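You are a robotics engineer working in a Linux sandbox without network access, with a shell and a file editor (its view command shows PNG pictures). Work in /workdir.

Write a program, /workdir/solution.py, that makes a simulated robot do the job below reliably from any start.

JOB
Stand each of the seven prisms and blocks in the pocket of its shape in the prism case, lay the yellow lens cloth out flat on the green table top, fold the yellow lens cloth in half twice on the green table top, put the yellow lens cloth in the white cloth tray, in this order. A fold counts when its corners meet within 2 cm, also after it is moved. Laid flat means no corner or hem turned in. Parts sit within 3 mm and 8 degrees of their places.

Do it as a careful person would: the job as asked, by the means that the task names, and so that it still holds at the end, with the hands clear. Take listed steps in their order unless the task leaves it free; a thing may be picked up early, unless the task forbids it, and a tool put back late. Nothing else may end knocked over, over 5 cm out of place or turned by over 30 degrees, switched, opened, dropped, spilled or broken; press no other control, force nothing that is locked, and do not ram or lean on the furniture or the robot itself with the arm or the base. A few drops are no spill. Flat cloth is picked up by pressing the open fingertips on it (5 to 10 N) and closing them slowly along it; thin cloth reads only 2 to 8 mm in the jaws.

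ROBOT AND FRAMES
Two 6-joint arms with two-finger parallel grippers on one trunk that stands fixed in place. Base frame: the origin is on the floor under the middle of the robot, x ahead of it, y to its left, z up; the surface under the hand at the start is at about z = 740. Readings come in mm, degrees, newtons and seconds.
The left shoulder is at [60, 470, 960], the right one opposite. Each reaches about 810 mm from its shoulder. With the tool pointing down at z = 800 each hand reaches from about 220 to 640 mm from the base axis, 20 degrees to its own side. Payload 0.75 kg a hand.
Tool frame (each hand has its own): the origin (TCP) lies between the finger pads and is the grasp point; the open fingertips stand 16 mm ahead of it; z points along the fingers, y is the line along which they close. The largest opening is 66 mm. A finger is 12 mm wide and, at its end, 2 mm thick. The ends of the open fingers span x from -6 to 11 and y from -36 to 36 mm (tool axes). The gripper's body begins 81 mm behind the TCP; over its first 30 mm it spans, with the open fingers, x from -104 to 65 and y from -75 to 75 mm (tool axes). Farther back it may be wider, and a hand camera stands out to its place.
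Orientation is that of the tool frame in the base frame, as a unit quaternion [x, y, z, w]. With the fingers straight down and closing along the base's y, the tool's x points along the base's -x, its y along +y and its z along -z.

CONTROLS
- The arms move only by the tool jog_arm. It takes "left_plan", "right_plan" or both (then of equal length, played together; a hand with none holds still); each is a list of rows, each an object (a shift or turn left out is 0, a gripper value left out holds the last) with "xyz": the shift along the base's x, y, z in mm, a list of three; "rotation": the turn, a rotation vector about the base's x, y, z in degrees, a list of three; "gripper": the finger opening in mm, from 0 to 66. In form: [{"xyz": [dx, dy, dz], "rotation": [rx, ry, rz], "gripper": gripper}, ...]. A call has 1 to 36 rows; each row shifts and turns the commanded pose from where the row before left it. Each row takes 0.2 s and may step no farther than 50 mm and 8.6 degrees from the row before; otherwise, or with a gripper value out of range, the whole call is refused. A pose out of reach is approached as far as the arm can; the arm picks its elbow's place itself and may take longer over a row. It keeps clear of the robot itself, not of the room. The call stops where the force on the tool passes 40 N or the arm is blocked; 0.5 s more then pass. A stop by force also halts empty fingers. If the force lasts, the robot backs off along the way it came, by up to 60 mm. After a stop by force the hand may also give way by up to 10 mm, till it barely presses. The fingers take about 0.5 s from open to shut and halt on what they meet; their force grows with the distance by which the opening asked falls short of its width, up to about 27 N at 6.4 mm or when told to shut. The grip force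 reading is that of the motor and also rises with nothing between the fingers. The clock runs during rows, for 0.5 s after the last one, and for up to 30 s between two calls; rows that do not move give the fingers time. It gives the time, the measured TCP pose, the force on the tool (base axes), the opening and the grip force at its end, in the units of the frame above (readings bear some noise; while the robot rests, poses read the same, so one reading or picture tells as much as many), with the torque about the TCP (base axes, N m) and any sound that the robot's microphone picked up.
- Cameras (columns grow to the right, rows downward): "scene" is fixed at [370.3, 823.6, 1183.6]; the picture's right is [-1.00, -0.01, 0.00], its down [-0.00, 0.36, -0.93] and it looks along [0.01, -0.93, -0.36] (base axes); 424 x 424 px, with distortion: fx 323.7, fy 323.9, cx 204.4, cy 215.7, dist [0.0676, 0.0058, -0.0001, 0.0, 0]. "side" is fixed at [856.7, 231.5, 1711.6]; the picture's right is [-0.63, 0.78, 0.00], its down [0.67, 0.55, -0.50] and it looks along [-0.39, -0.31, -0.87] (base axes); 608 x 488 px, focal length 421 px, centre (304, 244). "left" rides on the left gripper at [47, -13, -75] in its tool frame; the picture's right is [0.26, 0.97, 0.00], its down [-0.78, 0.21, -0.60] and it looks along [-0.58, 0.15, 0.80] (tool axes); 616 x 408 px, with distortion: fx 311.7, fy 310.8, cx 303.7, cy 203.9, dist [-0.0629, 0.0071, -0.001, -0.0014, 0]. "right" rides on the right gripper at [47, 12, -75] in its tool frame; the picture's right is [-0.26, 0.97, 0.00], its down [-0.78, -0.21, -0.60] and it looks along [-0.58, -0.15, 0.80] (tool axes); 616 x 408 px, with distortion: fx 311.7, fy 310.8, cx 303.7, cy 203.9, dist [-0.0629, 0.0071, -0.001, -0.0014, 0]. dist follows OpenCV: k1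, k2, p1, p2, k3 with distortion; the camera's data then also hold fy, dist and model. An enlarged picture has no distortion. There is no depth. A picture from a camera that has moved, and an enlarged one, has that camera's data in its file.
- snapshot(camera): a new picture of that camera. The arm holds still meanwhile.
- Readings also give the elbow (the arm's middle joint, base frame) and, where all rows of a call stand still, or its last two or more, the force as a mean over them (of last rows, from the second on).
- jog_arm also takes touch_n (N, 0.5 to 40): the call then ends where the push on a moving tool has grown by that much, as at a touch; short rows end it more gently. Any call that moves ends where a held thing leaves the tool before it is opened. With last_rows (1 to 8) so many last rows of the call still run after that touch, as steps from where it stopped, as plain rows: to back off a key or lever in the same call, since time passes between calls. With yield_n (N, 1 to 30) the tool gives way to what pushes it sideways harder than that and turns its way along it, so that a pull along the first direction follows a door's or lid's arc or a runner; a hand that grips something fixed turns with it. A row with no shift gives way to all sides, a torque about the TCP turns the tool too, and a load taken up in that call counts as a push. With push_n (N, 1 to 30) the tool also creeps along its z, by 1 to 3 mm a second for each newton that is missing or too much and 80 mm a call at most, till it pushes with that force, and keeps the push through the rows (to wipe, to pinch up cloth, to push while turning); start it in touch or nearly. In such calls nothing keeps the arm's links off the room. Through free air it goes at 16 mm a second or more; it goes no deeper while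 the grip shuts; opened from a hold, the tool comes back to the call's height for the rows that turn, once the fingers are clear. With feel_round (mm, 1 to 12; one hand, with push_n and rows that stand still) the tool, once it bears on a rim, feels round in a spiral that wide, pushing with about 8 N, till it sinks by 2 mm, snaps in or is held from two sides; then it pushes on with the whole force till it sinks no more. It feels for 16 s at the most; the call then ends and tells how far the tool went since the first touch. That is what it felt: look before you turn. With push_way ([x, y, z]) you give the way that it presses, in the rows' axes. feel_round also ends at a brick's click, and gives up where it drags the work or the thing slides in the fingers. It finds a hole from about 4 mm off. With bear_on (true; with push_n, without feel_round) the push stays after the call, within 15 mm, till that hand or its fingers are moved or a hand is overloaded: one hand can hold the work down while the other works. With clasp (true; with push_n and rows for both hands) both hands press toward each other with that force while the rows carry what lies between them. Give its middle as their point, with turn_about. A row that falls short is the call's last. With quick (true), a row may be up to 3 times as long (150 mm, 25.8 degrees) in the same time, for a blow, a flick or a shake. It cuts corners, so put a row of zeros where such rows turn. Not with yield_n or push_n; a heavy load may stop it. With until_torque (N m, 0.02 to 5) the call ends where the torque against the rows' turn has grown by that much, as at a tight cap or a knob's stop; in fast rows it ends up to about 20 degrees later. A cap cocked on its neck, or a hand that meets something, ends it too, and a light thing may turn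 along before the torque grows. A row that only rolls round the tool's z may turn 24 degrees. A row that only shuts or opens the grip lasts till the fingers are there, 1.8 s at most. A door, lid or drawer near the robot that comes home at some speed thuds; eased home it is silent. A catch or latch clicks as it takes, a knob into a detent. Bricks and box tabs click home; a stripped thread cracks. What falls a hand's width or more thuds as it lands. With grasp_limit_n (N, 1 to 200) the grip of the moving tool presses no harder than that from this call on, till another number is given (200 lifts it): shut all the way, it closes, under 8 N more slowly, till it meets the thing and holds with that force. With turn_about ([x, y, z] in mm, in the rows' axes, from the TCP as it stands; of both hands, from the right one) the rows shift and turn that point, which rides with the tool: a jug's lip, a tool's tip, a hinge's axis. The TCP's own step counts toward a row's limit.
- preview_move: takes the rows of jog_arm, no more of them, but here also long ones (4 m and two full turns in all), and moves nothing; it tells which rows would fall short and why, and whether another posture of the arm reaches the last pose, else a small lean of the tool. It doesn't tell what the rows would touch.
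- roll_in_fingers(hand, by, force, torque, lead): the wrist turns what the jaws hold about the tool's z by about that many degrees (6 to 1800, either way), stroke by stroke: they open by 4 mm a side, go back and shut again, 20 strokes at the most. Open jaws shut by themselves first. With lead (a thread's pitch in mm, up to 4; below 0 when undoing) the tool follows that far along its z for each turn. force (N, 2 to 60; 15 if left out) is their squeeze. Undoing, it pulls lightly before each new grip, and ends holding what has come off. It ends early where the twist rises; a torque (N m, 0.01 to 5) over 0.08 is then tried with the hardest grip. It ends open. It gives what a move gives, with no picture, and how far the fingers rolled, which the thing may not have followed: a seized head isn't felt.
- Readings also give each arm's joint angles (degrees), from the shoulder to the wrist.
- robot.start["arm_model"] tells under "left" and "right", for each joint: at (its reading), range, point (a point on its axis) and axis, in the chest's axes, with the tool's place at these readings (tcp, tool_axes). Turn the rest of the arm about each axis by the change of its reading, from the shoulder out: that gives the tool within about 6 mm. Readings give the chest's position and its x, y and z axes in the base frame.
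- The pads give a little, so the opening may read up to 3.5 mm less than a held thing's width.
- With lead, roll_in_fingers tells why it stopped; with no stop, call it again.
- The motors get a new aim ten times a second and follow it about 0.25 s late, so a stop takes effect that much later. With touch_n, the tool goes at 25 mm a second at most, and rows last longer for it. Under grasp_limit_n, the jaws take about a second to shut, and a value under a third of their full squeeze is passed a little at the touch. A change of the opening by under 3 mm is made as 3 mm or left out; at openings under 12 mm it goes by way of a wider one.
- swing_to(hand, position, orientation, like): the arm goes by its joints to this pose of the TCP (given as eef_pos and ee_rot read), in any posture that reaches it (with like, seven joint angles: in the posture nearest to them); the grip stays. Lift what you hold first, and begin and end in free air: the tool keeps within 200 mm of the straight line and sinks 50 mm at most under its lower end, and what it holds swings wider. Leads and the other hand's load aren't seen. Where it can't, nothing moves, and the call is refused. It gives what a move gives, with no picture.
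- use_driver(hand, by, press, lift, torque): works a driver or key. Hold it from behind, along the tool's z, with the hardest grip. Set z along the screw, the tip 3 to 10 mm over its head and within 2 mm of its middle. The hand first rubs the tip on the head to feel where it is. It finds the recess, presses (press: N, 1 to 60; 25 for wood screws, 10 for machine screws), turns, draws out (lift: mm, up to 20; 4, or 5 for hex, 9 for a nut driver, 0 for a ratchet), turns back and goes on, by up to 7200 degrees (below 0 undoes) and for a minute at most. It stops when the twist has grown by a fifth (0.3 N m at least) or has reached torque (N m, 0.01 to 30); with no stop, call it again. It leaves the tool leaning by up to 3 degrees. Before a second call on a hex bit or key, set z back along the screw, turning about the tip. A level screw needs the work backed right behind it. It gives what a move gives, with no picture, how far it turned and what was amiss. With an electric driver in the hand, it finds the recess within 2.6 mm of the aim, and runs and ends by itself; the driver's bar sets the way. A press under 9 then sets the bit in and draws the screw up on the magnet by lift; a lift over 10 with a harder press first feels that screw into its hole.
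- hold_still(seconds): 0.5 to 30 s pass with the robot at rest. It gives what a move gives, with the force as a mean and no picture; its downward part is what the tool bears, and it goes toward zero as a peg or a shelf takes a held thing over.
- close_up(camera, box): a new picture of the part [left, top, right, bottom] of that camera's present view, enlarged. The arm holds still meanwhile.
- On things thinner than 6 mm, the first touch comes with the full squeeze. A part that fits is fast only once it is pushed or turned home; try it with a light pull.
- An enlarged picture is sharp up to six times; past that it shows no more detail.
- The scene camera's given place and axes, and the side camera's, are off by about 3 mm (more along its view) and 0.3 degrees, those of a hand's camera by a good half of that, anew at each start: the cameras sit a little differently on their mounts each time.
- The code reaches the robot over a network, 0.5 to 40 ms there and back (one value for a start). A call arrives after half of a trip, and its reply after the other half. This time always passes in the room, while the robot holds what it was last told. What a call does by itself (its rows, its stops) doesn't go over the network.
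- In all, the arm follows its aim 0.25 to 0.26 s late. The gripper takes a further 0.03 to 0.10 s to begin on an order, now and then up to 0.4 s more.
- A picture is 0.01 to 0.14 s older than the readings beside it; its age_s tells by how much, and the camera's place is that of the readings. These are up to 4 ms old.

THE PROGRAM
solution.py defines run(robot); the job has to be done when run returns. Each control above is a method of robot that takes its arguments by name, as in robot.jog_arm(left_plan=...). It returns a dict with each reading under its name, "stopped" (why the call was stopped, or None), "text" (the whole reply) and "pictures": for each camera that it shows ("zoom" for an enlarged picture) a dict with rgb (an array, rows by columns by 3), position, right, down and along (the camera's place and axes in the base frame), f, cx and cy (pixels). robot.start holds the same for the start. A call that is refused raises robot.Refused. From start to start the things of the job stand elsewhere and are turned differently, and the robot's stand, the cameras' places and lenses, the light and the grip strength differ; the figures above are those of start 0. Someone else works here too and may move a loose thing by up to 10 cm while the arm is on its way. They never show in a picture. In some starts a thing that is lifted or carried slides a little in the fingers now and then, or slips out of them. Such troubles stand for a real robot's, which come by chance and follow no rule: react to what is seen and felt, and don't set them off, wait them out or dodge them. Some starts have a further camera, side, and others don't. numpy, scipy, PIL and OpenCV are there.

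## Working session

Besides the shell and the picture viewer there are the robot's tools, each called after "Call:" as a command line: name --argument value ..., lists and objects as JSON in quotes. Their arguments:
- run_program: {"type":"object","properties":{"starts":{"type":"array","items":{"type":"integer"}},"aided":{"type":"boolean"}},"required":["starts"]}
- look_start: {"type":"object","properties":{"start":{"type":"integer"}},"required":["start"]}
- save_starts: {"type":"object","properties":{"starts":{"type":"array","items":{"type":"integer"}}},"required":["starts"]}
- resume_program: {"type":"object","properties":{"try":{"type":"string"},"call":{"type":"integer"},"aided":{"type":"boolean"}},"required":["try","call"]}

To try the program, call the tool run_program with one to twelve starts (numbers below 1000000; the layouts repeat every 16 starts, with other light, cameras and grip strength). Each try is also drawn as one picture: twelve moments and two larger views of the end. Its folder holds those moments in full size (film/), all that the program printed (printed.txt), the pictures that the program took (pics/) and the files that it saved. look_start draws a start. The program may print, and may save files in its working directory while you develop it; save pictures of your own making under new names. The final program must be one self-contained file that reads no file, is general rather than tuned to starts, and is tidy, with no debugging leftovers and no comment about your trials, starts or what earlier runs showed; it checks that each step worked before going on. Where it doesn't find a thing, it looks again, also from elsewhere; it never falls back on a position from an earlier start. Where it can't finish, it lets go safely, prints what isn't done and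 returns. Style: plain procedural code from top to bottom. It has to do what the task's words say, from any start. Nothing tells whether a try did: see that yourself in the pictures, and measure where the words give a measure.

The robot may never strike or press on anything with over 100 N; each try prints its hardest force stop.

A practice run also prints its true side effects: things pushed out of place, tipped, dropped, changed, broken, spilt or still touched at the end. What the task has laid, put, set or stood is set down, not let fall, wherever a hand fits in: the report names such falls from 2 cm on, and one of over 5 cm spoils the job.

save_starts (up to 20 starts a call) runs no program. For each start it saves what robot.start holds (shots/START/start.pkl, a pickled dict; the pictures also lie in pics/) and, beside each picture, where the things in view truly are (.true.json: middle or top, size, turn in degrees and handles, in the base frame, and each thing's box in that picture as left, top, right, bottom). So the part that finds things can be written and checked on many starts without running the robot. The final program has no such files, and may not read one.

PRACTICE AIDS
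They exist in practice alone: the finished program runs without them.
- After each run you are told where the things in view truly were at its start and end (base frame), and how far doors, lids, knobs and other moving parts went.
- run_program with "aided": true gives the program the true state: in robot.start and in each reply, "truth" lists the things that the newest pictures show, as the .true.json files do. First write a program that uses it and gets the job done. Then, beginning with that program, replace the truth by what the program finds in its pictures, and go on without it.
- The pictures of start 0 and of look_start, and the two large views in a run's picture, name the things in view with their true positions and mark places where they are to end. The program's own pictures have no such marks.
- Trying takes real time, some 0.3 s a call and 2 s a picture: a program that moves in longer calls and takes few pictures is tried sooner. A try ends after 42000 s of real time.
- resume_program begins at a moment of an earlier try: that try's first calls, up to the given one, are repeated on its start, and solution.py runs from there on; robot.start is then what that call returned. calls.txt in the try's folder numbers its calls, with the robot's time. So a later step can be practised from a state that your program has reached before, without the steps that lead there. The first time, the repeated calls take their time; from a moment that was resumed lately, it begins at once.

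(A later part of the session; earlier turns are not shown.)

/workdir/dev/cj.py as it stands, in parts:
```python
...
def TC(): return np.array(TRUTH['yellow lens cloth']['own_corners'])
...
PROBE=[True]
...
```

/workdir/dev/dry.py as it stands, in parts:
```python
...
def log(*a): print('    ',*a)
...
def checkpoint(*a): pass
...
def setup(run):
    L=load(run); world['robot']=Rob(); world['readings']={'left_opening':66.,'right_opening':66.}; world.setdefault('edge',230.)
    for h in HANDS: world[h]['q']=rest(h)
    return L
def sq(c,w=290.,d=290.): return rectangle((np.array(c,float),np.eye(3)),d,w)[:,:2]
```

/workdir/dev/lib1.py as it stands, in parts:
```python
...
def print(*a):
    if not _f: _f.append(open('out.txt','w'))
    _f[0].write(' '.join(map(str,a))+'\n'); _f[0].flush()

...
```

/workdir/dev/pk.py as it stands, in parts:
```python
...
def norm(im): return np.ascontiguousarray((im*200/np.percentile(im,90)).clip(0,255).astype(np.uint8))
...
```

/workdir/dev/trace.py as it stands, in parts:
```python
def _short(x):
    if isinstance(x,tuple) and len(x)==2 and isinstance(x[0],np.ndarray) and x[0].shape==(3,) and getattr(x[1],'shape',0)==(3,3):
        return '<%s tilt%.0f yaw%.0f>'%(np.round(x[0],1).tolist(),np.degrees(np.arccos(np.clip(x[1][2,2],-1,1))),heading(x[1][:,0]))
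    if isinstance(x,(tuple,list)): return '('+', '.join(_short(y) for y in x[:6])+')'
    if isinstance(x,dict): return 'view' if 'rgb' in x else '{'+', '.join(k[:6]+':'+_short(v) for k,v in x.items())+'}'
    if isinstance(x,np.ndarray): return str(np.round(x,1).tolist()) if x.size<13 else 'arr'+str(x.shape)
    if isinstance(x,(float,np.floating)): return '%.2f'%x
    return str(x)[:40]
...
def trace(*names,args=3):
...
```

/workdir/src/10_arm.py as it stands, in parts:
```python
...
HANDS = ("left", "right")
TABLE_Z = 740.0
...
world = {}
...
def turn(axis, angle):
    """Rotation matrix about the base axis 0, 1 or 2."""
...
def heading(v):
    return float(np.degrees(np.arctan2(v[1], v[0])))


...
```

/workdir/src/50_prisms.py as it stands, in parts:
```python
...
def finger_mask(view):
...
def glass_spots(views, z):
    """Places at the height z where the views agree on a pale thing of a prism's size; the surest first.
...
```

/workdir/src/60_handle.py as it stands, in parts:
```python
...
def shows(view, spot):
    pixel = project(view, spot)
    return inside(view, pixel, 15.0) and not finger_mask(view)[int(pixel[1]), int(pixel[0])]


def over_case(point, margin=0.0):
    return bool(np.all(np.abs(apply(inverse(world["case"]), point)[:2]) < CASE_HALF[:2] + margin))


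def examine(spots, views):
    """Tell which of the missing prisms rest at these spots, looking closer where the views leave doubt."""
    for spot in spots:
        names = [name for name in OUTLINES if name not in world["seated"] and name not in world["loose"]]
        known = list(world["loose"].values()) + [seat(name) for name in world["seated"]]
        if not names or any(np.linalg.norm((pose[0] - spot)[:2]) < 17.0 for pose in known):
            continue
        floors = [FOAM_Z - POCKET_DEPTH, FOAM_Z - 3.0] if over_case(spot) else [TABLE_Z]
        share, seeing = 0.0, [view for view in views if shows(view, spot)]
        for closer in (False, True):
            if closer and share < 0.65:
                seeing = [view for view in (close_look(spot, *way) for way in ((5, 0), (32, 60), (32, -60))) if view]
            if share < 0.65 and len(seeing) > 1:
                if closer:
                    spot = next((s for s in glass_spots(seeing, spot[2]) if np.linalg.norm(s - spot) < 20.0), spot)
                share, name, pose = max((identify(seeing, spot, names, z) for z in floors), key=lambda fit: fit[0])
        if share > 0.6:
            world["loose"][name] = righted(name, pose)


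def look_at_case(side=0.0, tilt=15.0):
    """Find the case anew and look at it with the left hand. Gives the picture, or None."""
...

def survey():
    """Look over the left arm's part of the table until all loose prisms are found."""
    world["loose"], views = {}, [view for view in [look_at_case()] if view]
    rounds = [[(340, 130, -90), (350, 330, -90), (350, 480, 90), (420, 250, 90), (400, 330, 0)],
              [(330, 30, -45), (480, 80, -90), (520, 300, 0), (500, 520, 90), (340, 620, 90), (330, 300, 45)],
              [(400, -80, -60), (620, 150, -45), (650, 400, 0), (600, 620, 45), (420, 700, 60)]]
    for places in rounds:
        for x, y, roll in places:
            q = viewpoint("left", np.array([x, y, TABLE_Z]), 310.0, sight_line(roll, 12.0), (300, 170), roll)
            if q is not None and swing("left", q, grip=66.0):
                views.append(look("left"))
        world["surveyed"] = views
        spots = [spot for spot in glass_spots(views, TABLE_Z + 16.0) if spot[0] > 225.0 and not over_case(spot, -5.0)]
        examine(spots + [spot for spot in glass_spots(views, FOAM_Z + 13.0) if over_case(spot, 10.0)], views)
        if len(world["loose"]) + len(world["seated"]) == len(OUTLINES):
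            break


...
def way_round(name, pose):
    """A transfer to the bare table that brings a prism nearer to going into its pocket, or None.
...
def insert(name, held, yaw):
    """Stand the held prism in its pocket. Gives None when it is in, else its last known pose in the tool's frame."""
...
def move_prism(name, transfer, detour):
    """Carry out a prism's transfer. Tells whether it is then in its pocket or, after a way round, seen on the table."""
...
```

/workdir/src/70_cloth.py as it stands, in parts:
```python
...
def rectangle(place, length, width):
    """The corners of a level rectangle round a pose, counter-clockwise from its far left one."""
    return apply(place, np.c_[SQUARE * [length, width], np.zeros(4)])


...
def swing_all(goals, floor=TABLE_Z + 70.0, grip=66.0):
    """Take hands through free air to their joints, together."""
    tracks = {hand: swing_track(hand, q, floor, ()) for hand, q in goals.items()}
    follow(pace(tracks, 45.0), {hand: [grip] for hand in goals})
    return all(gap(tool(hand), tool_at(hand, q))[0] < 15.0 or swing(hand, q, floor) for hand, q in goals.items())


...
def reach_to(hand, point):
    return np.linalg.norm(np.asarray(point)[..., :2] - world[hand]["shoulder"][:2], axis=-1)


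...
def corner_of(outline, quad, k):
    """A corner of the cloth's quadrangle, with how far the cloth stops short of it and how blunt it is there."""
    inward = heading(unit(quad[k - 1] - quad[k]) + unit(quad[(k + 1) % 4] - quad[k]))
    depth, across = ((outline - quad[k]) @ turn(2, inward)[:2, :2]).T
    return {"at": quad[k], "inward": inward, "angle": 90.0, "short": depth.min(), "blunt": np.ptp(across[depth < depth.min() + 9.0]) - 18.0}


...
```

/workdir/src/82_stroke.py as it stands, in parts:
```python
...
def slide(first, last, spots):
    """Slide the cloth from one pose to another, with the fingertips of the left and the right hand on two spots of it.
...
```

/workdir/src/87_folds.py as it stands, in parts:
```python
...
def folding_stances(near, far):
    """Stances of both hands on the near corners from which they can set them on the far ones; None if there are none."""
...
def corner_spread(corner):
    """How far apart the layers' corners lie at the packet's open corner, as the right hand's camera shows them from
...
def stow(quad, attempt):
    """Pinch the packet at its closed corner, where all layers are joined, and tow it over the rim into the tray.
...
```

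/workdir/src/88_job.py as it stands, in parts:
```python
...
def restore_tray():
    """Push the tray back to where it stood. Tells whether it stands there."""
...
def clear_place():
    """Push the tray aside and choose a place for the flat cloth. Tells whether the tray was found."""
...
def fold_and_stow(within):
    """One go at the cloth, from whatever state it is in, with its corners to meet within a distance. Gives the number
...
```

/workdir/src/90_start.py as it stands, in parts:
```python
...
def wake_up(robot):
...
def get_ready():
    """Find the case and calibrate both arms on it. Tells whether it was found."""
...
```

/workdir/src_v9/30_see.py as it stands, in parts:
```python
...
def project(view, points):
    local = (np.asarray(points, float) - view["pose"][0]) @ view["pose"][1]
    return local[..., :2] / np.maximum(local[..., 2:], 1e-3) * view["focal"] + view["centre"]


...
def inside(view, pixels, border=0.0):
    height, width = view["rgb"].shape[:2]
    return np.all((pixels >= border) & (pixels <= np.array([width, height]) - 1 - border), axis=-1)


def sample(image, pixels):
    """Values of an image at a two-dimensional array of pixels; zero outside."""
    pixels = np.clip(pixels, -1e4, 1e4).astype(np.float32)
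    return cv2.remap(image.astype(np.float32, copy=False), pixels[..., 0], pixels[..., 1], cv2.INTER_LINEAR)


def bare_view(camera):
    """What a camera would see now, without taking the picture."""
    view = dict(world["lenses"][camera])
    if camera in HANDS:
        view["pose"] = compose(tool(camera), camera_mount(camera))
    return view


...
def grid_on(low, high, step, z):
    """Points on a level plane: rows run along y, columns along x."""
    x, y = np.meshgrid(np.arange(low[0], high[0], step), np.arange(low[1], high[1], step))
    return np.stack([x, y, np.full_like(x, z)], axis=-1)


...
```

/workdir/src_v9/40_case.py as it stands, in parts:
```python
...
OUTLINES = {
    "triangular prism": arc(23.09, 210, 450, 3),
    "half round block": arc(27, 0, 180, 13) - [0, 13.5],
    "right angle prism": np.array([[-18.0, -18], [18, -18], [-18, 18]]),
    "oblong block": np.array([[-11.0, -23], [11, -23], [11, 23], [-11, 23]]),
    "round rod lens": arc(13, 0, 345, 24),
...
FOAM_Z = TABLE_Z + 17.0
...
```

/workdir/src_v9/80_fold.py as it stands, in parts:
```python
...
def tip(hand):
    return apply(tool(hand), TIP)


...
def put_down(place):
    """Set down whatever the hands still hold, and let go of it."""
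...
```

View /workdir/v/a.png

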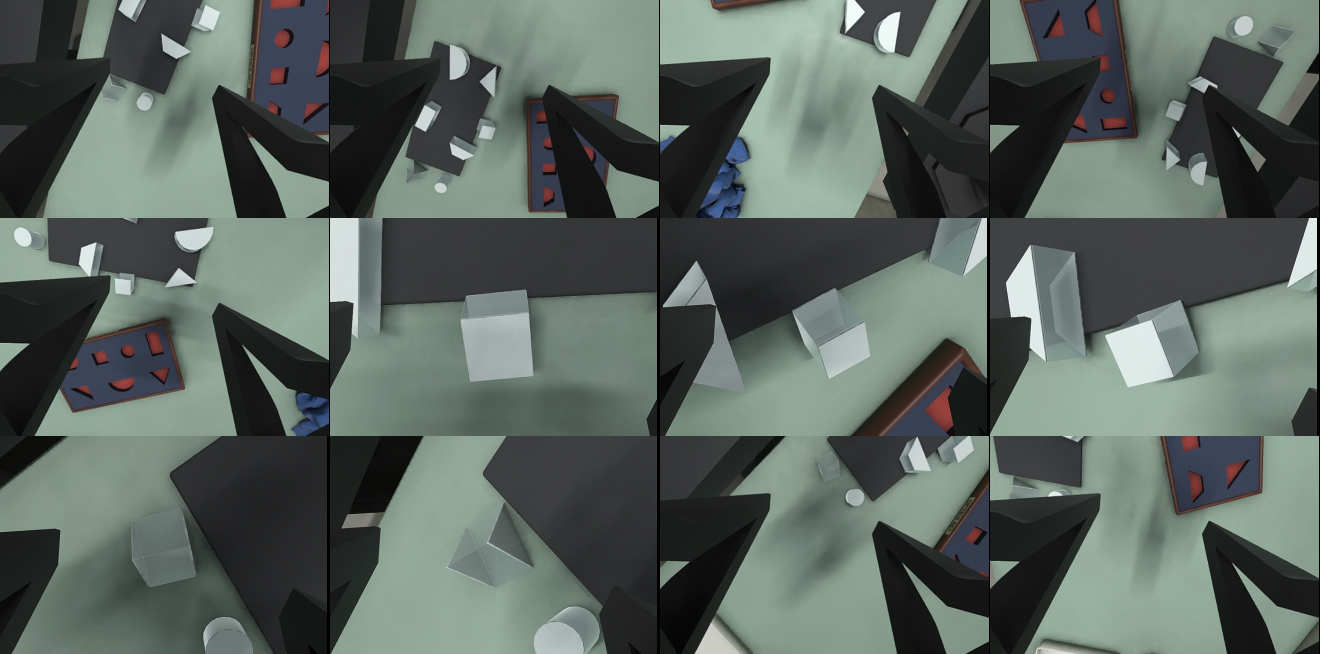

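```bash
cd /workdir && python3 - <<'E'
import sys; sys.path.insert(0,'dev'); from ed import F
f=F('src/60_handle.py')
f.set('shows','''def shows(view, spot, margin=0.0):
    pixels = project(view, spot + margin * grid_on((-1, -1), (2, 2), 1.0, 0.0))
    return inside(view, pixels, 8.0).all() and not sample(finger_mask(view), pixels).any()
''')
f.rep("for view in views if shows(view, spot)]","for view in views if shows(view, spot, 15.0)]")
f.rep('''def survey():
    """Look over the left arm's part of the table until all loose prisms are found."""
    world["loose"], views = {}, [view for view in [look_at_case()] if view]
''','''def survey(closely):
    """Look over the left arm's part of the table until all loose prisms are found; closely at each if one is missing."""
    views = [view for view in [look_at_case()] if view]
''')
f.rep('''        world["surveyed"] = views
''','''        world.update(surveyed=views, loose={})
''')
f.rep('''        examine(spots + [spot for spot in glass_spots(views, FOAM_Z + 13.0) if over_case(spot, 10.0)], views)
        if len(world["loose"]) + len(world["seated"]) == len(OUTLINES):
            break
''','''        spots += [spot for spot in glass_spots(views, FOAM_Z + 13.0) if over_case(spot, 10.0)]
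        examine(spots, [] if closely else views)
        if len(world["loose"]) + len(world["seated"]) == len(OUTLINES):
            break
        closely = True
''')
f.rep("            survey()\n","            survey(len(set(failures)) < len(failures))\n")
E
sed -i 's/survey()/survey(False)/g' dev/e84.py
cat > dev/e85.py <<'E'
# tipping test first, then cloth cycles
PROBE[0]=False
trace('pick','set_down',args=1)
_probe=probe
def probe(tag,x):
    if tag=='spread':
        side,c,n,s=x; T=TC(); D=np.linalg.norm(T[:,None]-T[None],axis=2).max(); D2=np.linalg.norm(T[:,None,:2]-T[None,:,:2],axis=2).max()
        where='tray' if np.linalg.norm(c['at']-world['tray'][0][:2])<150 else 'packet'
        VIEWS[-1]['peek']=('peek '+where,0,int(side),52,c,None); log('SPREAD',where,int(side),'tips',n,'est',np.round(s),'true %.0f/%.0f'%(D,D2))
    elif tag=='push': world['tag']='film:push'; look('left'); world['tag']=None
def state(name):
    t=TRUTH[name]; p=world['loose'].get(name)
    return t['centre'],t['tilt'],p and (_short(p),round(heading(-p[1][2])))
_sc2=see_cloth
def see_cloth():
    if world['readings']['clock']>LIMIT+100 and world.get('phase')=='spread': raise RuntimeError('time')
    return _sc2()
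_spr=spread_cloth
def spread_cloth():
    world['phase']='spread'; r=_spr(); world['phase']='fold'; return r
_cm=corners_meet
def corners_meet(k,w):
    r=_cm(k,w if k==1 else 40.); log('MEET',k,r); return r
LIMIT=900
def main(robot):
    wake_up(robot); get_ready(); name='triangular prism'
    if TRUTH[name]['tilt']>60:
        survey(False); log('CASE',state(name)); move_prism(name,way_round(name,world['loose'][name]),True); log('CASE',state(name))
    for n in OUTLINES:
        if n in TRUTH: world['loose'][n]=(np.array(TRUTH[n]['centre']),np.eye(3))
    clear_place(); checkpoint('cal')
    for k in range(9):
        log('OUT',fold_and_stow(17.)); put_down(world['place'])
        if world['readings']['clock']>LIMIT-200: break
    log('restored',restore_tray())
E
dev/mk.sh dev/cj.py dev/e85.py
cat > /tmp/t4.py <<'E'
exec(open('/workdir/dev/dry.py').read())
def rel(*a): pass
def inspect(ch):
    swing_all({hand: way["hover"] for hand, way in ch.items()}, TABLE_Z + 65.0)
    return {h:w['corner'] for h,w in ch.items()}
def take_readings(r,c=None): return {'stopped':None}
def look(h,a=None):
    print('     look tip',tip('right').round(),end=''); v=bare_view(h); v['rgb']=np.zeros((408,616,3),np.float32); return v
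for run in ('109_start32','109_start35','109_start36','109_start46'):
    setup(run); world['loose']={}; p=world['place'][0]; g=np.array([400+72,min(p[1]+70,-100),740.])
    q=sq(g,145,145); corner_spread(corner_of(q,q,3)); print(); print(run,stow(q,0))
    q=rectangle(world['tray'],145,145)[:,:2]; corner_spread(corner_of(q,q,1)); print()
    q=sq(g-[72,0,0],145,290); C=[corner_of(q,q,k) for k in range(4)]
    print('fold2',bool(folding_stances({h:dict(c,plies=2) for h,c in zip(HANDS,C[1:3])},dict(zip(HANDS,C[0::3])))),reach_to('left',q[0]), slide((p+[72,0,0],np.eye(3)),(g-[72,0,0],turn(2,-90)),np.outer([1,-1],(-40,90.))))
E
python3 /tmp/t4.py 2>&1 | cut -c1-200
```

```text
     look tip [ 616. -258.  780.]     look tip [ 632. -239.  780.]
      stow (-105, 0, 28) [  0.  13.  37.  63.  88. 120. 125. 131. 139. 152. 171. 187. 187.]
109_start32 True
     look tip [ 234. -477.  780.]     look tip [ 211. -521.  780.]
     NO SLIDE [ 462. -185.  740.] [ 400. -115.  740.] [-40.  90.   0.] {'left': 0, 'right': 39}
fold2 True 705.6070081851511 False
     look tip [ 616. -243.  780.]     look tip [ 632. -224.  780.]
      stow (-105, 0, 27) [  0.  13.  37.  63.  88. 107. 111. 115. 121. 133. 152. 168. 168.]
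109_start35 True
     look tip [ 248. -251.  780.]     look tip [ 211. -286.  780.]
fold2 True 694.7886369249284 True
     look tip [ 616. -243.  780.]     look tip [ 632. -224.  780.]
      stow (-105, 0, 27) [  0.  13.  37.  63.  88. 114. 121. 128. 138. 151. 170. 187. 187.]
109_start36 True
     look tip [ 224. -409.  780.]     look tip [ 201. -453.  780.]
     NO SLIDE [ 492. -115.  740.] [ 400. -100.  740.] [-40.  90.   0.] {'left': 0, 'right': 33}
fold2 True 694.7886369249284 False
     look tip [ 616. -243.  780.]     look tip [ 632. -224.  780.]
      stow (-105, 0, 27) [  0.  13.  37.  63.  88. 117. 119. 121. 126. 137. 156. 172. 172.]
109_start46 True
     look tip [ 233. -367.  780.]     look tip [ 215. -414.  780.]
     NO SLIDE [ 492. -110.  740.] [ 400. -100.  740.] [-40.  90.   0.] {'left': 0, 'right': 33}
fold2 True 694.7886369249284 False
```

Call:
run_program --starts '[78,94,79,80,81,82,83,84,90,91,92,93]' --aided true

```text
start 78: the program ran to its end; ended at 1029 s after 528 calls; force stops 1, the hardest at 47 N; side effects: optics tray was pushed out of place; picture: runs/112_start78/film.png
truly, at the start (base frame, mm): prism case middle [533.0, 256.0, 749.0], turned -65.0 degrees; triangular prism middle [250.0, 103.0, 749.0], turned 161.0 degrees; half round block middle [281.0, 357.0, 761.0], turned -74.0 degrees; right angle prism middle [346.0, 351.0, 761.0], turned -27.0 degrees; oblong block middle [253.0, 245.0, 761.0], turned -10.0 degrees; round rod lens middle [319.0, 104.0, 755.0], turned -153.0 degrees; splitter cube middle [361.0, 260.0, 758.0], turned -177.0 degrees; trapezoid prism middle [332.0, 203.0, 761.0], turned 172.0 degrees; yellow lens cloth middle [538.0, -396.0, 760.0], its own corners [[531.0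, -311.0, 741.0], [566.0, -400.0, 744.0], [564.0, -526.0, 741.0], [509.0, -399.0, 760.0]], 19% lying open; green table top top [585.0, 200.0, 740.0], turned -90.0 degrees; white cloth tray inside top [339.0, -387.0, 743.0], turned -101.0 degrees; black pad middle [285.0, 250.0, 743.0], turned -90.0 degrees; white cloth tray middle [339.0, -387.0, 752.0], turned -101.0 degrees
truly, at the end (base frame, mm): prism case middle [533.0, 256.0, 749.0], turned -65.0 degrees; triangular prism middle [476.0, 489.0, 755.0], turned 87.0 degrees; half round block middle [281.0, 357.0, 761.0], turned -74.0 degrees; right angle prism middle [346.0, 351.0, 761.0], turned -27.0 degrees; oblong block middle [253.0, 245.0, 761.0], turned -10.0 degrees; round rod lens middle [319.0, 104.0, 755.0], turned -153.0 degrees; splitter cube middle [361.0, 260.0, 758.0], turned -177.0 degrees; trapezoid prism middle [332.0, 203.0, 761.0], turned 172.0 degrees; yellow lens cloth middle [423.0, -112.0, 742.0], its own corners [[559.0, 35.0, 759.0], [566.0, -252.0, 754.0], [281.0, -264.0, 741.0], [275.0, 26.0, 741.0]], 99% lying open; green table top top [585.0, 200.0, 740.0], turned -90.0 degrees; white cloth tray inside top [345.0, -534.0, 743.0], turned -102.0 degrees; black pad middle [285.0, 250.0, 743.0], turned -90.0 degrees; white cloth tray middle [345.0, -534.0, 752.0], turned -102.0 degrees
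EXC ck']>LIMIT+100 and world.get('phase')=='spread': raise RuntimeError('time')
                                                                              ^^^^^^^^^^^^^^^^^^^^^^^^^^
RuntimeError: time

start 94: the program ran to its end; ended at 1245 s after 627 calls; force stops 0; side effects: none; picture: runs/112_start94/film.png
truly, at the start (base frame, mm): prism case middle [533.0, 256.0, 749.0], turned -65.0 degrees; triangular prism middle [250.0, 103.0, 749.0], turned 161.0 degrees; half round block middle [281.0, 357.0, 761.0], turned -74.0 degrees; right angle prism middle [346.0, 351.0, 761.0], turned -27.0 degrees; oblong block middle [253.0, 245.0, 761.0], turned -10.0 degrees; round rod lens middle [319.0, 104.0, 755.0], turned -153.0 degrees; splitter cube middle [361.0, 260.0, 758.0], turned -177.0 degrees; trapezoid prism middle [332.0, 203.0, 761.0], turned 172.0 degrees; yellow lens cloth middle [538.0, -396.0, 760.0], its own corners [[531.0, -311.0, 741.0], [566.0, -400.0, 744.0], [564.0, -526.0, 741.0], [509.0, -399.0, 760.0]], 19% lying open; green table top top [585.0, 200.0, 740.0], turned -90.0 degrees; white cloth tray inside top [339.0, -387.0, 743.0], turned -101.0 degrees; black pad middle [285.0, 250.0, 743.0], turned -90.0 degrees; white cloth tray middle [339.0, -387.0, 752.0], turned -101.0 degrees
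truly, at the end (base frame, mm): prism case middle [533.0, 256.0, 749.0], turned -65.0 degrees; triangular prism middle [477.0, 484.0, 755.0], turned 91.0 degrees; half round block middle [281.0, 357.0, 761.0], turned -74.0 degrees; right angle prism middle [346.0, 351.0, 761.0], turned -27.0 degrees; oblong block middle [253.0, 245.0, 761.0], turned -10.0 degrees; round rod lens middle [319.0, 104.0, 755.0], turned -153.0 degrees; splitter cube middle [361.0, 260.0, 758.0], turned -177.0 degrees; trapezoid prism middle [332.0, 203.0, 761.0], turned 172.0 degrees; yellow lens cloth middle [374.0, -384.0, 748.0], its own corners [[367.0, -298.0, 761.0], [331.0, -299.0, 754.0], [331.0, -294.0, 749.0], [325.0, -303.0, 745.0]], 26% lying open; green table top top [585.0, 200.0, 740.0], turned -90.0 degrees; white cloth tray inside top [359.0, -385.0, 743.0], turned -101.0 degrees; black pad middle [285.0, 250.0, 743.0], turned -90.0 degrees; white cloth tray middle [359.0, -385.0, 752.0], turned -101.0 degrees

start 79: the program ran to its end; ended at 1008 s after 501 calls; force stops 2, the hardest at 59 N; side effects: none; picture: runs/112_start79/film.png
truly, at the start (base frame, mm): prism case middle [567.0, 135.0, 749.0], turned 54.0 degrees; triangular prism middle [310.0, 92.0, 761.0], turned -5.0 degrees; half round block middle [298.0, 269.0, 761.0], turned -97.0 degrees; right angle prism middle [362.0, 280.0, 761.0], turned -79.0 degrees; oblong block middle [292.0, 347.0, 751.0], turned -97.0 degrees; round rod lens middle [388.0, 43.0, 753.0], turned 1.0 degrees; splitter cube middle [412.0, 233.0, 752.0], turned 103.0 degrees; trapezoid prism middle [358.0, 161.0, 761.0], turned -101.0 degrees; yellow lens cloth middle [588.0, -404.0, 755.0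], its own corners [[531.0, -339.0, 741.0], [600.0, -397.0, 741.0], [668.0, -513.0, 741.0], [558.0, -409.0, 772.0]], 20% lying open; green table top top [635.0, 150.0, 740.0], turned -90.0 degrees; white cloth tray inside top [393.0, -432.0, 743.0], turned -97.0 degrees; black pad middle [328.0, 195.0, 743.0], turned -89.0 degrees; white cloth tray middle [393.0, -432.0, 752.0], turned -97.0 degrees
truly, at the end (base frame, mm): prism case middle [567.0, 135.0, 749.0], turned 54.0 degrees; triangular prism middle [310.0, 92.0, 761.0], turned -5.0 degrees; half round block middle [298.0, 269.0, 761.0], turned -97.0 degrees; right angle prism middle [362.0, 280.0, 761.0], turned -79.0 degrees; oblong block middle [292.0, 347.0, 751.0], turned -97.0 degrees; round rod lens middle [388.0, 43.0, 753.0], turned 1.0 degrees; splitter cube middle [412.0, 233.0, 752.0], turned 103.0 degrees; trapezoid prism middle [358.0, 161.0, 761.0], turned -101.0 degrees; yellow lens cloth middle [480.0, -117.0, 745.0], its own corners [[550.0, -169.0, 741.0], [431.0, -112.0, 766.0], [573.0, -192.0, 749.0], [548.0, -199.0, 745.0]], 29% lying open; green table top top [635.0, 150.0, 740.0], turned -90.0 degrees; white cloth tray inside top [404.0, -426.0, 743.0], turned -97.0 degrees; black pad middle [328.0, 195.0, 743.0], turned -89.0 degrees; white cloth tray middle [404.0, -426.0, 752.0], turned -97.0 degrees

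start 80: the program ran to its end; ended at 756 s after 390 calls; force stops 1, the hardest at 61 N; side effects: none; picture: runs/112_start80/film.png
truly, at the start (base frame, mm): prism case middle [592.0, 111.0, 749.0], turned -123.0 degrees; triangular prism middle [319.0, 67.0, 759.0], turned 80.0 degrees; half round block middle [306.0, 275.0, 761.0], turned -98.0 degrees; right angle prism middle [370.0, 285.0, 761.0], turned -80.0 degrees; oblong block middle [303.0, 195.0, 761.0], turned -10.0 degrees; round rod lens middle [398.0, 50.0, 753.0], turned 7.0 degrees; splitter cube middle [365.0, 228.0, 761.0], turned -70.0 degrees; trapezoid prism middle [421.0, 179.0, 755.0], turned -93.0 degrees; yellow lens cloth middle [595.0, -417.0, 765.0], its own corners [[605.0, -319.0, 741.0], [604.0, -424.0, 740.0], [601.0, -554.0, 741.0], [546.0, -415.0, 761.0]], 20% lying open; green table top top [635.0, 150.0, 740.0], turned -90.0 degrees; white cloth tray inside top [376.0, -453.0, 743.0], turned -86.0 degrees; white cloth tray middle [376.0, -453.0, 752.0], turned -86.0 degrees; black pad middle [335.0, 200.0, 743.0], turned -90.0 degrees
truly, at the end (base frame, mm): prism case middle [593.0, 111.0, 749.0], turned -123.0 degrees; triangular prism middle [319.0, 67.0, 759.0], turned 80.0 degrees; half round block middle [306.0, 275.0, 761.0], turned -98.0 degrees; right angle prism middle [370.0, 285.0, 761.0], turned -80.0 degrees; oblong block middle [303.0, 195.0, 761.0], turned -10.0 degrees; round rod lens middle [398.0, 50.0, 753.0], turned 7.0 degrees; splitter cube middle [365.0, 228.0, 761.0], turned -70.0 degrees; trapezoid prism middle [421.0, 179.0, 755.0], turned -93.0 degrees; yellow lens cloth middle [388.0, -442.0, 747.0], its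 own corners [[315.0, -380.0, 747.0], [314.0, -379.0, 745.0], [328.0, -373.0, 749.0], [316.0, -391.0, 758.0]], 26% lying open; green table top top [635.0, 150.0, 740.0], turned -90.0 degrees; white cloth tray inside top [380.0, -447.0, 743.0], turned -85.0 degrees; black pad middle [335.0, 200.0, 743.0], turned -90.0 degrees; white cloth tray middle [380.0, -447.0, 752.0], turned -85.0 degrees

start 81: the program ran to its end; ended at 1328 s after 661 calls; force stops 1, the hardest at 51 N; side effects: none; picture: runs/112_start81/film.png
truly, at the start (base frame, mm): prism case middle [589.0, 359.0, 749.0], turned -54.0 degrees; triangular prism middle [312.0, 317.0, 761.0], turned -65.0 degrees; half round block middle [306.0, 475.0, 761.0], turned -98.0 degrees; right angle prism middle [387.0, 527.0, 761.0], turned 12.0 degrees; oblong block middle [303.0, 395.0, 761.0], turned -10.0 degrees; round rod lens middle [398.0, 250.0, 755.0], turned 97.0 degrees; splitter cube middle [365.0, 428.0, 761.0], turned -70.0 degrees; trapezoid prism middle [383.0, 337.0, 761.0], turned 130.0 degrees; yellow lens cloth middle [562.0, -253.0, 755.0], its own corners [[566.0, -176.0, 741.0], [595.0, -231.0, 742.0], [619.0, -382.0, 741.0], [512.0, -256.0, 745.0]], 23% lying open; green table top top [635.0, 350.0, 740.0], turned -90.0 degrees; white cloth tray inside top [383.0, -244.0, 743.0], turned -106.0 degrees; black pad middle [335.0, 400.0, 743.0], turned -90.0 degrees; white cloth tray middle [383.0, -244.0, 752.0], turned -106.0 degrees
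truly, at the end (base frame, mm): prism case middle [589.0, 359.0, 749.0], turned -54.0 degrees; triangular prism middle [312.0, 317.0, 761.0], turned -65.0 degrees; half round block middle [306.0, 475.0, 761.0], turned -98.0 degrees; right angle prism middle [387.0, 527.0, 761.0], turned 12.0 degrees; oblong block middle [303.0, 395.0, 761.0], turned -10.0 degrees; round rod lens middle [398.0, 250.0, 755.0], turned 97.0 degrees; splitter cube middle [365.0, 428.0, 761.0], turned -70.0 degrees; trapezoid prism middle [383.0, 337.0, 761.0], turned 130.0 degrees; yellow lens cloth middle [508.0, -85.0, 745.0], its own corners [[529.0, -147.0, 754.0], [582.0, -150.0, 741.0], [553.0, -159.0, 742.0], [554.0, -153.0, 741.0]], 25% lying open; green table top top [635.0, 350.0, 740.0], turned -90.0 degrees; white cloth tray inside top [401.0, -241.0, 743.0], turned -109.0 degrees; black pad middle [335.0, 400.0, 743.0], turned -90.0 degrees; white cloth tray middle [401.0, -241.0, 752.0], turned -109.0 degrees

start 82: the program ran to its end; ended at 1020 s after 533 calls; force stops 0; side effects: none; picture: runs/112_start82/film.png
truly, at the start (base frame, mm): prism case middle [595.0, 148.0, 749.0], turned 59.0 degrees; triangular prism middle [310.0, 96.0, 761.0], turned 166.0 degrees; half round block middle [312.0, 303.0, 761.0], turned 87.0 degrees; right angle prism middle [392.0, 304.0, 761.0], turned 145.0 degrees; oblong block middle [308.0, 196.0, 761.0], turned -10.0 degrees; round rod lens middle [400.0, 104.0, 761.0], turned -106.0 degrees; splitter cube middle [359.0, 234.0, 761.0], turned 96.0 degrees; trapezoid prism middle [388.0, 161.0, 761.0], turned 113.0 degrees; yellow lens cloth middle [555.0, -416.0, 763.0], its own corners [[519.0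, -325.0, 741.0], [560.0, -422.0, 740.0], [642.0, -512.0, 741.0], [488.0, -449.0, 762.0]], 21% lying open; green table top top [635.0, 150.0, 740.0], turned -90.0 degrees; white cloth tray inside top [369.0, -392.0, 743.0], turned -79.0 degrees; black pad middle [340.0, 201.0, 743.0], turned -90.0 degrees; white cloth tray middle [369.0, -392.0, 752.0], turned -79.0 degrees
truly, at the end (base frame, mm): prism case middle [600.0, 153.0, 749.0], turned 59.0 degrees; triangular prism middle [310.0, 96.0, 761.0], turned 166.0 degrees; half round block middle [312.0, 303.0, 761.0], turned 87.0 degrees; right angle prism middle [392.0, 304.0, 761.0], turned 145.0 degrees; oblong block middle [308.0, 196.0, 761.0], turned -10.0 degrees; round rod lens middle [400.0, 104.0, 761.0], turned -106.0 degrees; splitter cube middle [359.0, 234.0, 761.0], turned 96.0 degrees; trapezoid prism middle [388.0, 161.0, 761.0], turned 113.0 degrees; yellow lens cloth middle [377.0, -380.0, 748.0], its own corners [[312.0, -323.0, 754.0], [293.0, -318.0, 745.0], [303.0, -322.0, 770.0], [323.0, -338.0, 748.0]], 27% lying open; green table top top [635.0, 150.0, 740.0], turned -90.0 degrees; white cloth tray inside top [367.0, -387.0, 743.0], turned -80.0 degrees; black pad middle [340.0, 201.0, 743.0], turned -90.0 degrees; white cloth tray middle [367.0, -387.0, 752.0], turned -80.0 degrees; blue t-shirt middle [587.0, 722.0, 784.0], its own corners (two of the hem, then the upper outer ends) [[493.0, 714.0, 743.0], [598.0, 741.0, 742.0], [507.0, 593.0, 752.0], [518.0, 782.0, 741.0]], the middle of its top edge [698.0, 690.0, 745.0], 12% lying open

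start 83: the program ran to its end; ended at 1374 s after 692 calls; force stops 0; side effects: none; picture: runs/112_start83/film.png
truly, at the start (base frame, mm): prism case middle [593.0, 361.0, 749.0], turned 171.0 degrees; triangular prism middle [308.0, 332.0, 761.0], turned -164.0 degrees; half round block middle [307.0, 475.0, 761.0], turned -98.0 degrees; right angle prism middle [384.0, 513.0, 761.0], turned -52.0 degrees; oblong block middle [303.0, 395.0, 761.0], turned -10.0 degrees; round rod lens middle [385.0, 339.0, 761.0], turned 2.0 degrees; splitter cube middle [365.0, 428.0, 761.0], turned -70.0 degrees; trapezoid prism middle [410.0, 398.0, 757.0], turned -96.0 degrees; yellow lens cloth middle [576.0, -271.0, 758.0], its own corners [[520.0, -188.0, 741.0], [578.0, -225.0, 741.0], [642.0, -384.0, 741.0], [526.0, -318.0, 741.0]], 24% lying open; green table top top [635.0, 350.0, 740.0], turned -90.0 degrees; white cloth tray inside top [384.0, -163.0, 743.0], turned -104.0 degrees; black pad middle [335.0, 400.0, 743.0], turned -90.0 degrees; white cloth tray middle [384.0, -163.0, 752.0], turned -104.0 degrees
truly, at the end (base frame, mm): prism case middle [593.0, 361.0, 749.0], turned 171.0 degrees; triangular prism middle [308.0, 332.0, 761.0], turned -164.0 degrees; half round block middle [307.0, 475.0, 761.0], turned -98.0 degrees; right angle prism middle [384.0, 513.0, 761.0], turned -52.0 degrees; oblong block middle [303.0, 395.0, 761.0], turned -10.0 degrees; round rod lens middle [385.0, 339.0, 761.0], turned 2.0 degrees; splitter cube middle [365.0, 428.0, 761.0], turned -70.0 degrees; trapezoid prism middle [410.0, 398.0, 757.0], turned -96.0 degrees; yellow lens cloth middle [421.0, -152.0, 748.0], its own corners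 [[411.0, -59.0, 750.0], [386.0, -95.0, 747.0], [391.0, -87.0, 765.0], [400.0, -74.0, 745.0]], 28% lying open; green table top top [635.0, 350.0, 740.0], turned -90.0 degrees; white cloth tray inside top [404.0, -162.0, 743.0], turned -106.0 degrees; white cloth tray middle [404.0, -162.0, 752.0], turned -106.0 degrees

start 84: the program ran to its end; ended at 815 s after 414 calls; force stops 0; side effects: none; picture: runs/112_start84/film.png
truly, at the start (base frame, mm): prism case middle [584.0, 200.0, 749.0], turned -50.0 degrees; triangular prism middle [313.0, 132.0, 761.0], turned -165.0 degrees; half round block middle [294.0, 276.0, 761.0], turned -88.0 degrees; right angle prism middle [357.0, 328.0, 761.0], turned -38.0 degrees; oblong block middle [303.0, 211.0, 761.0], turned -8.0 degrees; round rod lens middle [381.0, 122.0, 761.0], turned -80.0 degrees; splitter cube middle [359.0, 240.0, 761.0], turned -60.0 degrees; trapezoid prism middle [370.0, 178.0, 761.0], turned -92.0 degrees; yellow lens cloth middle [596.0, -466.0, 757.0], its own corners [[605.0, -364.0, 743.0], [602.0, -464.0, 741.0], [629.0, -601.0, 741.0], [539.0, -517.0, 753.0]], 22% lying open; green table top top [635.0, 150.0, 740.0], turned -90.0 degrees; white cloth tray inside top [385.0, -420.0, 743.0], turned -83.0 degrees; black pad middle [334.0, 207.0, 743.0], turned -80.0 degrees; white cloth tray middle [385.0, -420.0, 752.0], turned -83.0 degrees
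truly, at the end (base frame, mm): prism case middle [584.0, 200.0, 749.0], turned -50.0 degrees; triangular prism middle [313.0, 132.0, 761.0], turned -165.0 degrees; half round block middle [294.0, 276.0, 761.0], turned -88.0 degrees; right angle prism middle [357.0, 328.0, 761.0], turned -38.0 degrees; oblong block middle [303.0, 211.0, 761.0], turned -8.0 degrees; round rod lens middle [381.0, 122.0, 761.0], turned -80.0 degrees; splitter cube middle [359.0, 240.0, 761.0], turned -60.0 degrees; trapezoid prism middle [370.0, 178.0, 761.0], turned -92.0 degrees; yellow lens cloth middle [398.0, -413.0, 748.0], its own corners [[323.0, -355.0, 746.0], [323.0, -351.0, 747.0], [340.0, -344.0, 746.0], [321.0, -358.0, 745.0]], 26% lying open; green table top top [635.0, 150.0, 740.0], turned -90.0 degrees; white cloth tray inside top [384.0, -413.0, 743.0], turned -84.0 degrees; black pad middle [334.0, 207.0, 743.0], turned -80.0 degrees; white cloth tray middle [384.0, -413.0, 752.0], turned -84.0 degrees; blue t-shirt middle [587.0, 722.0, 784.0], its own corners (two of the hem, then the upper outer ends) [[493.0, 714.0, 743.0], [598.0, 741.0, 742.0], [507.0, 593.0, 752.0], [518.0, 782.0, 741.0]], the middle of its top edge [698.0, 690.0, 745.0], 12% lying open

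start 90: the program ran to its end; ended at 806 s after 423 calls; force stops 0; side effects: none; picture: runs/112_start90/film.png
truly, at the start (base frame, mm): prism case middle [564.0, 441.0, 749.0], turned -11.0 degrees; triangular prism middle [309.0, 318.0, 761.0], turned -66.0 degrees; half round block middle [307.0, 475.0, 761.0], turned -99.0 degrees; right angle prism middle [371.0, 484.0, 761.0], turned -81.0 degrees; oblong block middle [302.0, 396.0, 761.0], turned -11.0 degrees; round rod lens middle [354.0, 380.0, 761.0], turned -103.0 degrees; splitter cube middle [364.0, 427.0, 761.0], turned -71.0 degrees; trapezoid prism middle [489.0, 299.0, 755.0], turned -176.0 degrees; yellow lens cloth middle [583.0, -275.0, 758.0], its own corners [[530.0, -202.0, 741.0], [605.0, -255.0, 740.0], [648.0, -397.0, 741.0], [555.0, -252.0, 778.0]], 20% lying open; green table top top [635.0, 350.0, 740.0], turned -90.0 degrees; white cloth tray inside top [370.0, -211.0, 743.0], turned -83.0 degrees; black pad middle [334.0, 400.0, 743.0], turned -91.0 degrees; white cloth tray middle [370.0, -211.0, 752.0], turned -83.0 degrees
truly, at the end (base frame, mm): prism case middle [564.0, 441.0, 749.0], turned -11.0 degrees; triangular prism middle [309.0, 318.0, 761.0], turned -66.0 degrees; half round block middle [307.0, 475.0, 761.0], turned -99.0 degrees; right angle prism middle [371.0, 484.0, 761.0], turned -81.0 degrees; oblong block middle [302.0, 396.0, 761.0], turned -11.0 degrees; round rod lens middle [354.0, 380.0, 761.0], turned -103.0 degrees; splitter cube middle [364.0, 427.0, 761.0], turned -71.0 degrees; trapezoid prism middle [489.0, 299.0, 755.0], turned -176.0 degrees; yellow lens cloth middle [392.0, -194.0, 748.0], its own corners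 [[327.0, -128.0, 745.0], [330.0, -124.0, 751.0], [328.0, -123.0, 753.0], [342.0, -120.0, 758.0]], 25% lying open; green table top top [635.0, 350.0, 740.0], turned -90.0 degrees; white cloth tray inside top [373.0, -203.0, 743.0], turned -84.0 degrees; white cloth tray middle [373.0, -203.0, 752.0], turned -84.0 degrees

start 91: the program ran to its end; ended at 782 s after 389 calls; force stops 0; side effects: none; picture: runs/112_start91/film.png
truly, at the start (base frame, mm): prism case middle [568.0, 323.0, 749.0], turned -115.0 degrees; triangular prism middle [319.0, 260.0, 757.0], turned 97.0 degrees; half round block middle [307.0, 475.0, 761.0], turned -98.0 degrees; right angle prism middle [367.0, 510.0, 761.0], turned 63.0 degrees; oblong block middle [303.0, 395.0, 761.0], turned -10.0 degrees; round rod lens middle [379.0, 250.0, 753.0], turned 177.0 degrees; splitter cube middle [365.0, 428.0, 761.0], turned -70.0 degrees; trapezoid prism middle [415.0, 336.0, 755.0], turned 85.0 degrees; yellow lens cloth middle [562.0, -284.0, 757.0], its own corners [[526.0, -193.0, 741.0], [595.0, -265.0, 741.0], [653.0, -408.0, 741.0], [544.0, -254.0, 787.0]], 21% lying open; green table top top [635.0, 350.0, 740.0], turned -90.0 degrees; white cloth tray inside top [387.0, -244.0, 743.0], turned -76.0 degrees; black pad middle [335.0, 400.0, 743.0], turned -90.0 degrees; white cloth tray middle [387.0, -244.0, 752.0], turned -76.0 degrees
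truly, at the end (base frame, mm): prism case middle [568.0, 323.0, 749.0], turned -115.0 degrees; triangular prism middle [319.0, 260.0, 757.0], turned 97.0 degrees; half round block middle [307.0, 475.0, 761.0], turned -98.0 degrees; right angle prism middle [367.0, 510.0, 761.0], turned 63.0 degrees; oblong block middle [303.0, 395.0, 761.0], turned -10.0 degrees; round rod lens middle [379.0, 250.0, 753.0], turned 177.0 degrees; splitter cube middle [365.0, 428.0, 761.0], turned -70.0 degrees; trapezoid prism middle [415.0, 336.0, 755.0], turned 85.0 degrees; yellow lens cloth middle [392.0, -223.0, 747.0], its own corners [[322.0, -170.0, 748.0], [319.0, -154.0, 752.0], [319.0, -151.0, 745.0], [327.0, -171.0, 750.0]], 27% lying open; green table top top [635.0, 350.0, 740.0], turned -90.0 degrees; white cloth tray inside top [380.0, -238.0, 743.0], turned -77.0 degrees; black pad middle [335.0, 400.0, 743.0], turned -90.0 degrees; white cloth tray middle [380.0, -238.0, 752.0], turned -77.0 degrees

start 92: the program ran to its end; ended at 957 s after 529 calls; force stops 0; side effects: none; picture: runs/112_start92/film.png
truly, at the start (base frame, mm): prism case middle [587.0, 369.0, 749.0], turned -179.0 degrees; triangular prism middle [310.0, 313.0, 761.0], turned -63.0 degrees; half round block middle [300.0, 470.0, 761.0], turned -96.0 degrees; right angle prism middle [359.0, 538.0, 758.0], turned 113.0 degrees; oblong block middle [295.0, 407.0, 761.0], turned -81.0 degrees; round rod lens middle [365.0, 305.0, 761.0], turned -88.0 degrees; splitter cube middle [360.0, 425.0, 761.0], turned -68.0 degrees; trapezoid prism middle [361.0, 363.0, 761.0], turned -100.0 degrees; yellow lens cloth middle [609.0, -305.0, 758.0], its own corners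 [[552.0, -225.0, 741.0], [629.0, -269.0, 741.0], [699.0, -425.0, 741.0], [553.0, -307.0, 763.0]], 22% lying open; green table top top [635.0, 350.0, 740.0], turned -90.0 degrees; white cloth tray inside top [359.0, -247.0, 743.0], turned -84.0 degrees; black pad middle [331.0, 396.0, 743.0], turned -88.0 degrees; white cloth tray middle [359.0, -247.0, 752.0], turned -84.0 degrees
truly, at the end (base frame, mm): prism case middle [587.0, 369.0, 749.0], turned -179.0 degrees; triangular prism middle [310.0, 313.0, 761.0], turned -63.0 degrees; half round block middle [300.0, 470.0, 761.0], turned -96.0 degrees; right angle prism middle [359.0, 538.0, 758.0], turned 113.0 degrees; oblong block middle [295.0, 407.0, 761.0], turned -81.0 degrees; round rod lens middle [365.0, 305.0, 761.0], turned -88.0 degrees; splitter cube middle [360.0, 425.0, 761.0], turned -68.0 degrees; trapezoid prism middle [361.0, 363.0, 761.0], turned -100.0 degrees; yellow lens cloth middle [442.0, 10.0, 742.0], its own corners [[535.0, -137.0, 744.0], [294.0, -123.0, 741.0], [312.0, 162.0, 744.0], [546.0, 121.0, 750.0]], 84% lying open; green table top top [635.0, 350.0, 740.0], turned -90.0 degrees; white cloth tray inside top [363.0, -241.0, 743.0], turned -85.0 degrees; black pad middle [331.0, 396.0, 743.0], turned -88.0 degrees; white cloth tray middle [363.0, -241.0, 752.0], turned -85.0 degrees

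start 93: the program ran to its end; ended at 1025 s after 534 calls; force stops 0; side effects: optics tray was pushed out of place; picture: runs/112_start93/film.png
truly, at the start (base frame, mm): prism case middle [589.0, 407.0, 749.0], turned 28.0 degrees; triangular prism middle [302.0, 316.0, 761.0], turned -66.0 degrees; half round block middle [298.0, 473.0, 761.0], turned -99.0 degrees; right angle prism middle [359.0, 509.0, 761.0], turned -39.0 degrees; oblong block middle [294.0, 393.0, 761.0], turned -11.0 degrees; round rod lens middle [385.0, 257.0, 758.0], turned -56.0 degrees; splitter cube middle [365.0, 435.0, 761.0], turned -95.0 degrees; trapezoid prism middle [375.0, 337.0, 761.0], turned -167.0 degrees; yellow lens cloth middle [611.0, -298.0, 755.0], its own corners [[575.0, -217.0, 741.0], [640.0, -278.0, 741.0], [683.0, -424.0, 741.0], [572.0, -355.0, 741.0]], 22% lying open; green table top top [635.0, 350.0, 740.0], turned -90.0 degrees; white cloth tray inside top [368.0, -220.0, 743.0], turned -85.0 degrees; black pad middle [326.0, 398.0, 743.0], turned -91.0 degrees; white cloth tray middle [368.0, -220.0, 752.0], turned -85.0 degrees
truly, at the end (base frame, mm): prism case middle [589.0, 407.0, 749.0], turned 28.0 degrees; triangular prism middle [302.0, 316.0, 761.0], turned -66.0 degrees; half round block middle [298.0, 473.0, 761.0], turned -99.0 degrees; right angle prism middle [359.0, 509.0, 761.0], turned -39.0 degrees; oblong block middle [294.0, 393.0, 761.0], turned -11.0 degrees; round rod lens middle [385.0, 257.0, 758.0], turned -56.0 degrees; splitter cube middle [365.0, 435.0, 761.0], turned -95.0 degrees; trapezoid prism middle [375.0, 337.0, 761.0], turned -167.0 degrees; yellow lens cloth middle [419.0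, -194.0, 752.0], its own corners [[299.0, -95.0, 741.0], [580.0, -158.0, 747.0], [330.0, -207.0, 755.0], [420.0, -180.0, 743.0]], 40% lying open; green table top top [635.0, 350.0, 740.0], turned -90.0 degrees; white cloth tray inside top [376.0, -421.0, 743.0], turned -84.0 degrees; white cloth tray middle [376.0, -421.0, 752.0], turned -84.0 degrees; black pad middle [326.0, 398.0, 743.0], turned -91.0 degrees
EXC ck']>LIMIT+100 and world.get('phase')=='spread': raise RuntimeError('time')
                                                                              ^^^^^^^^^^^^^^^^^^^^^^^^^^
RuntimeError: time
```

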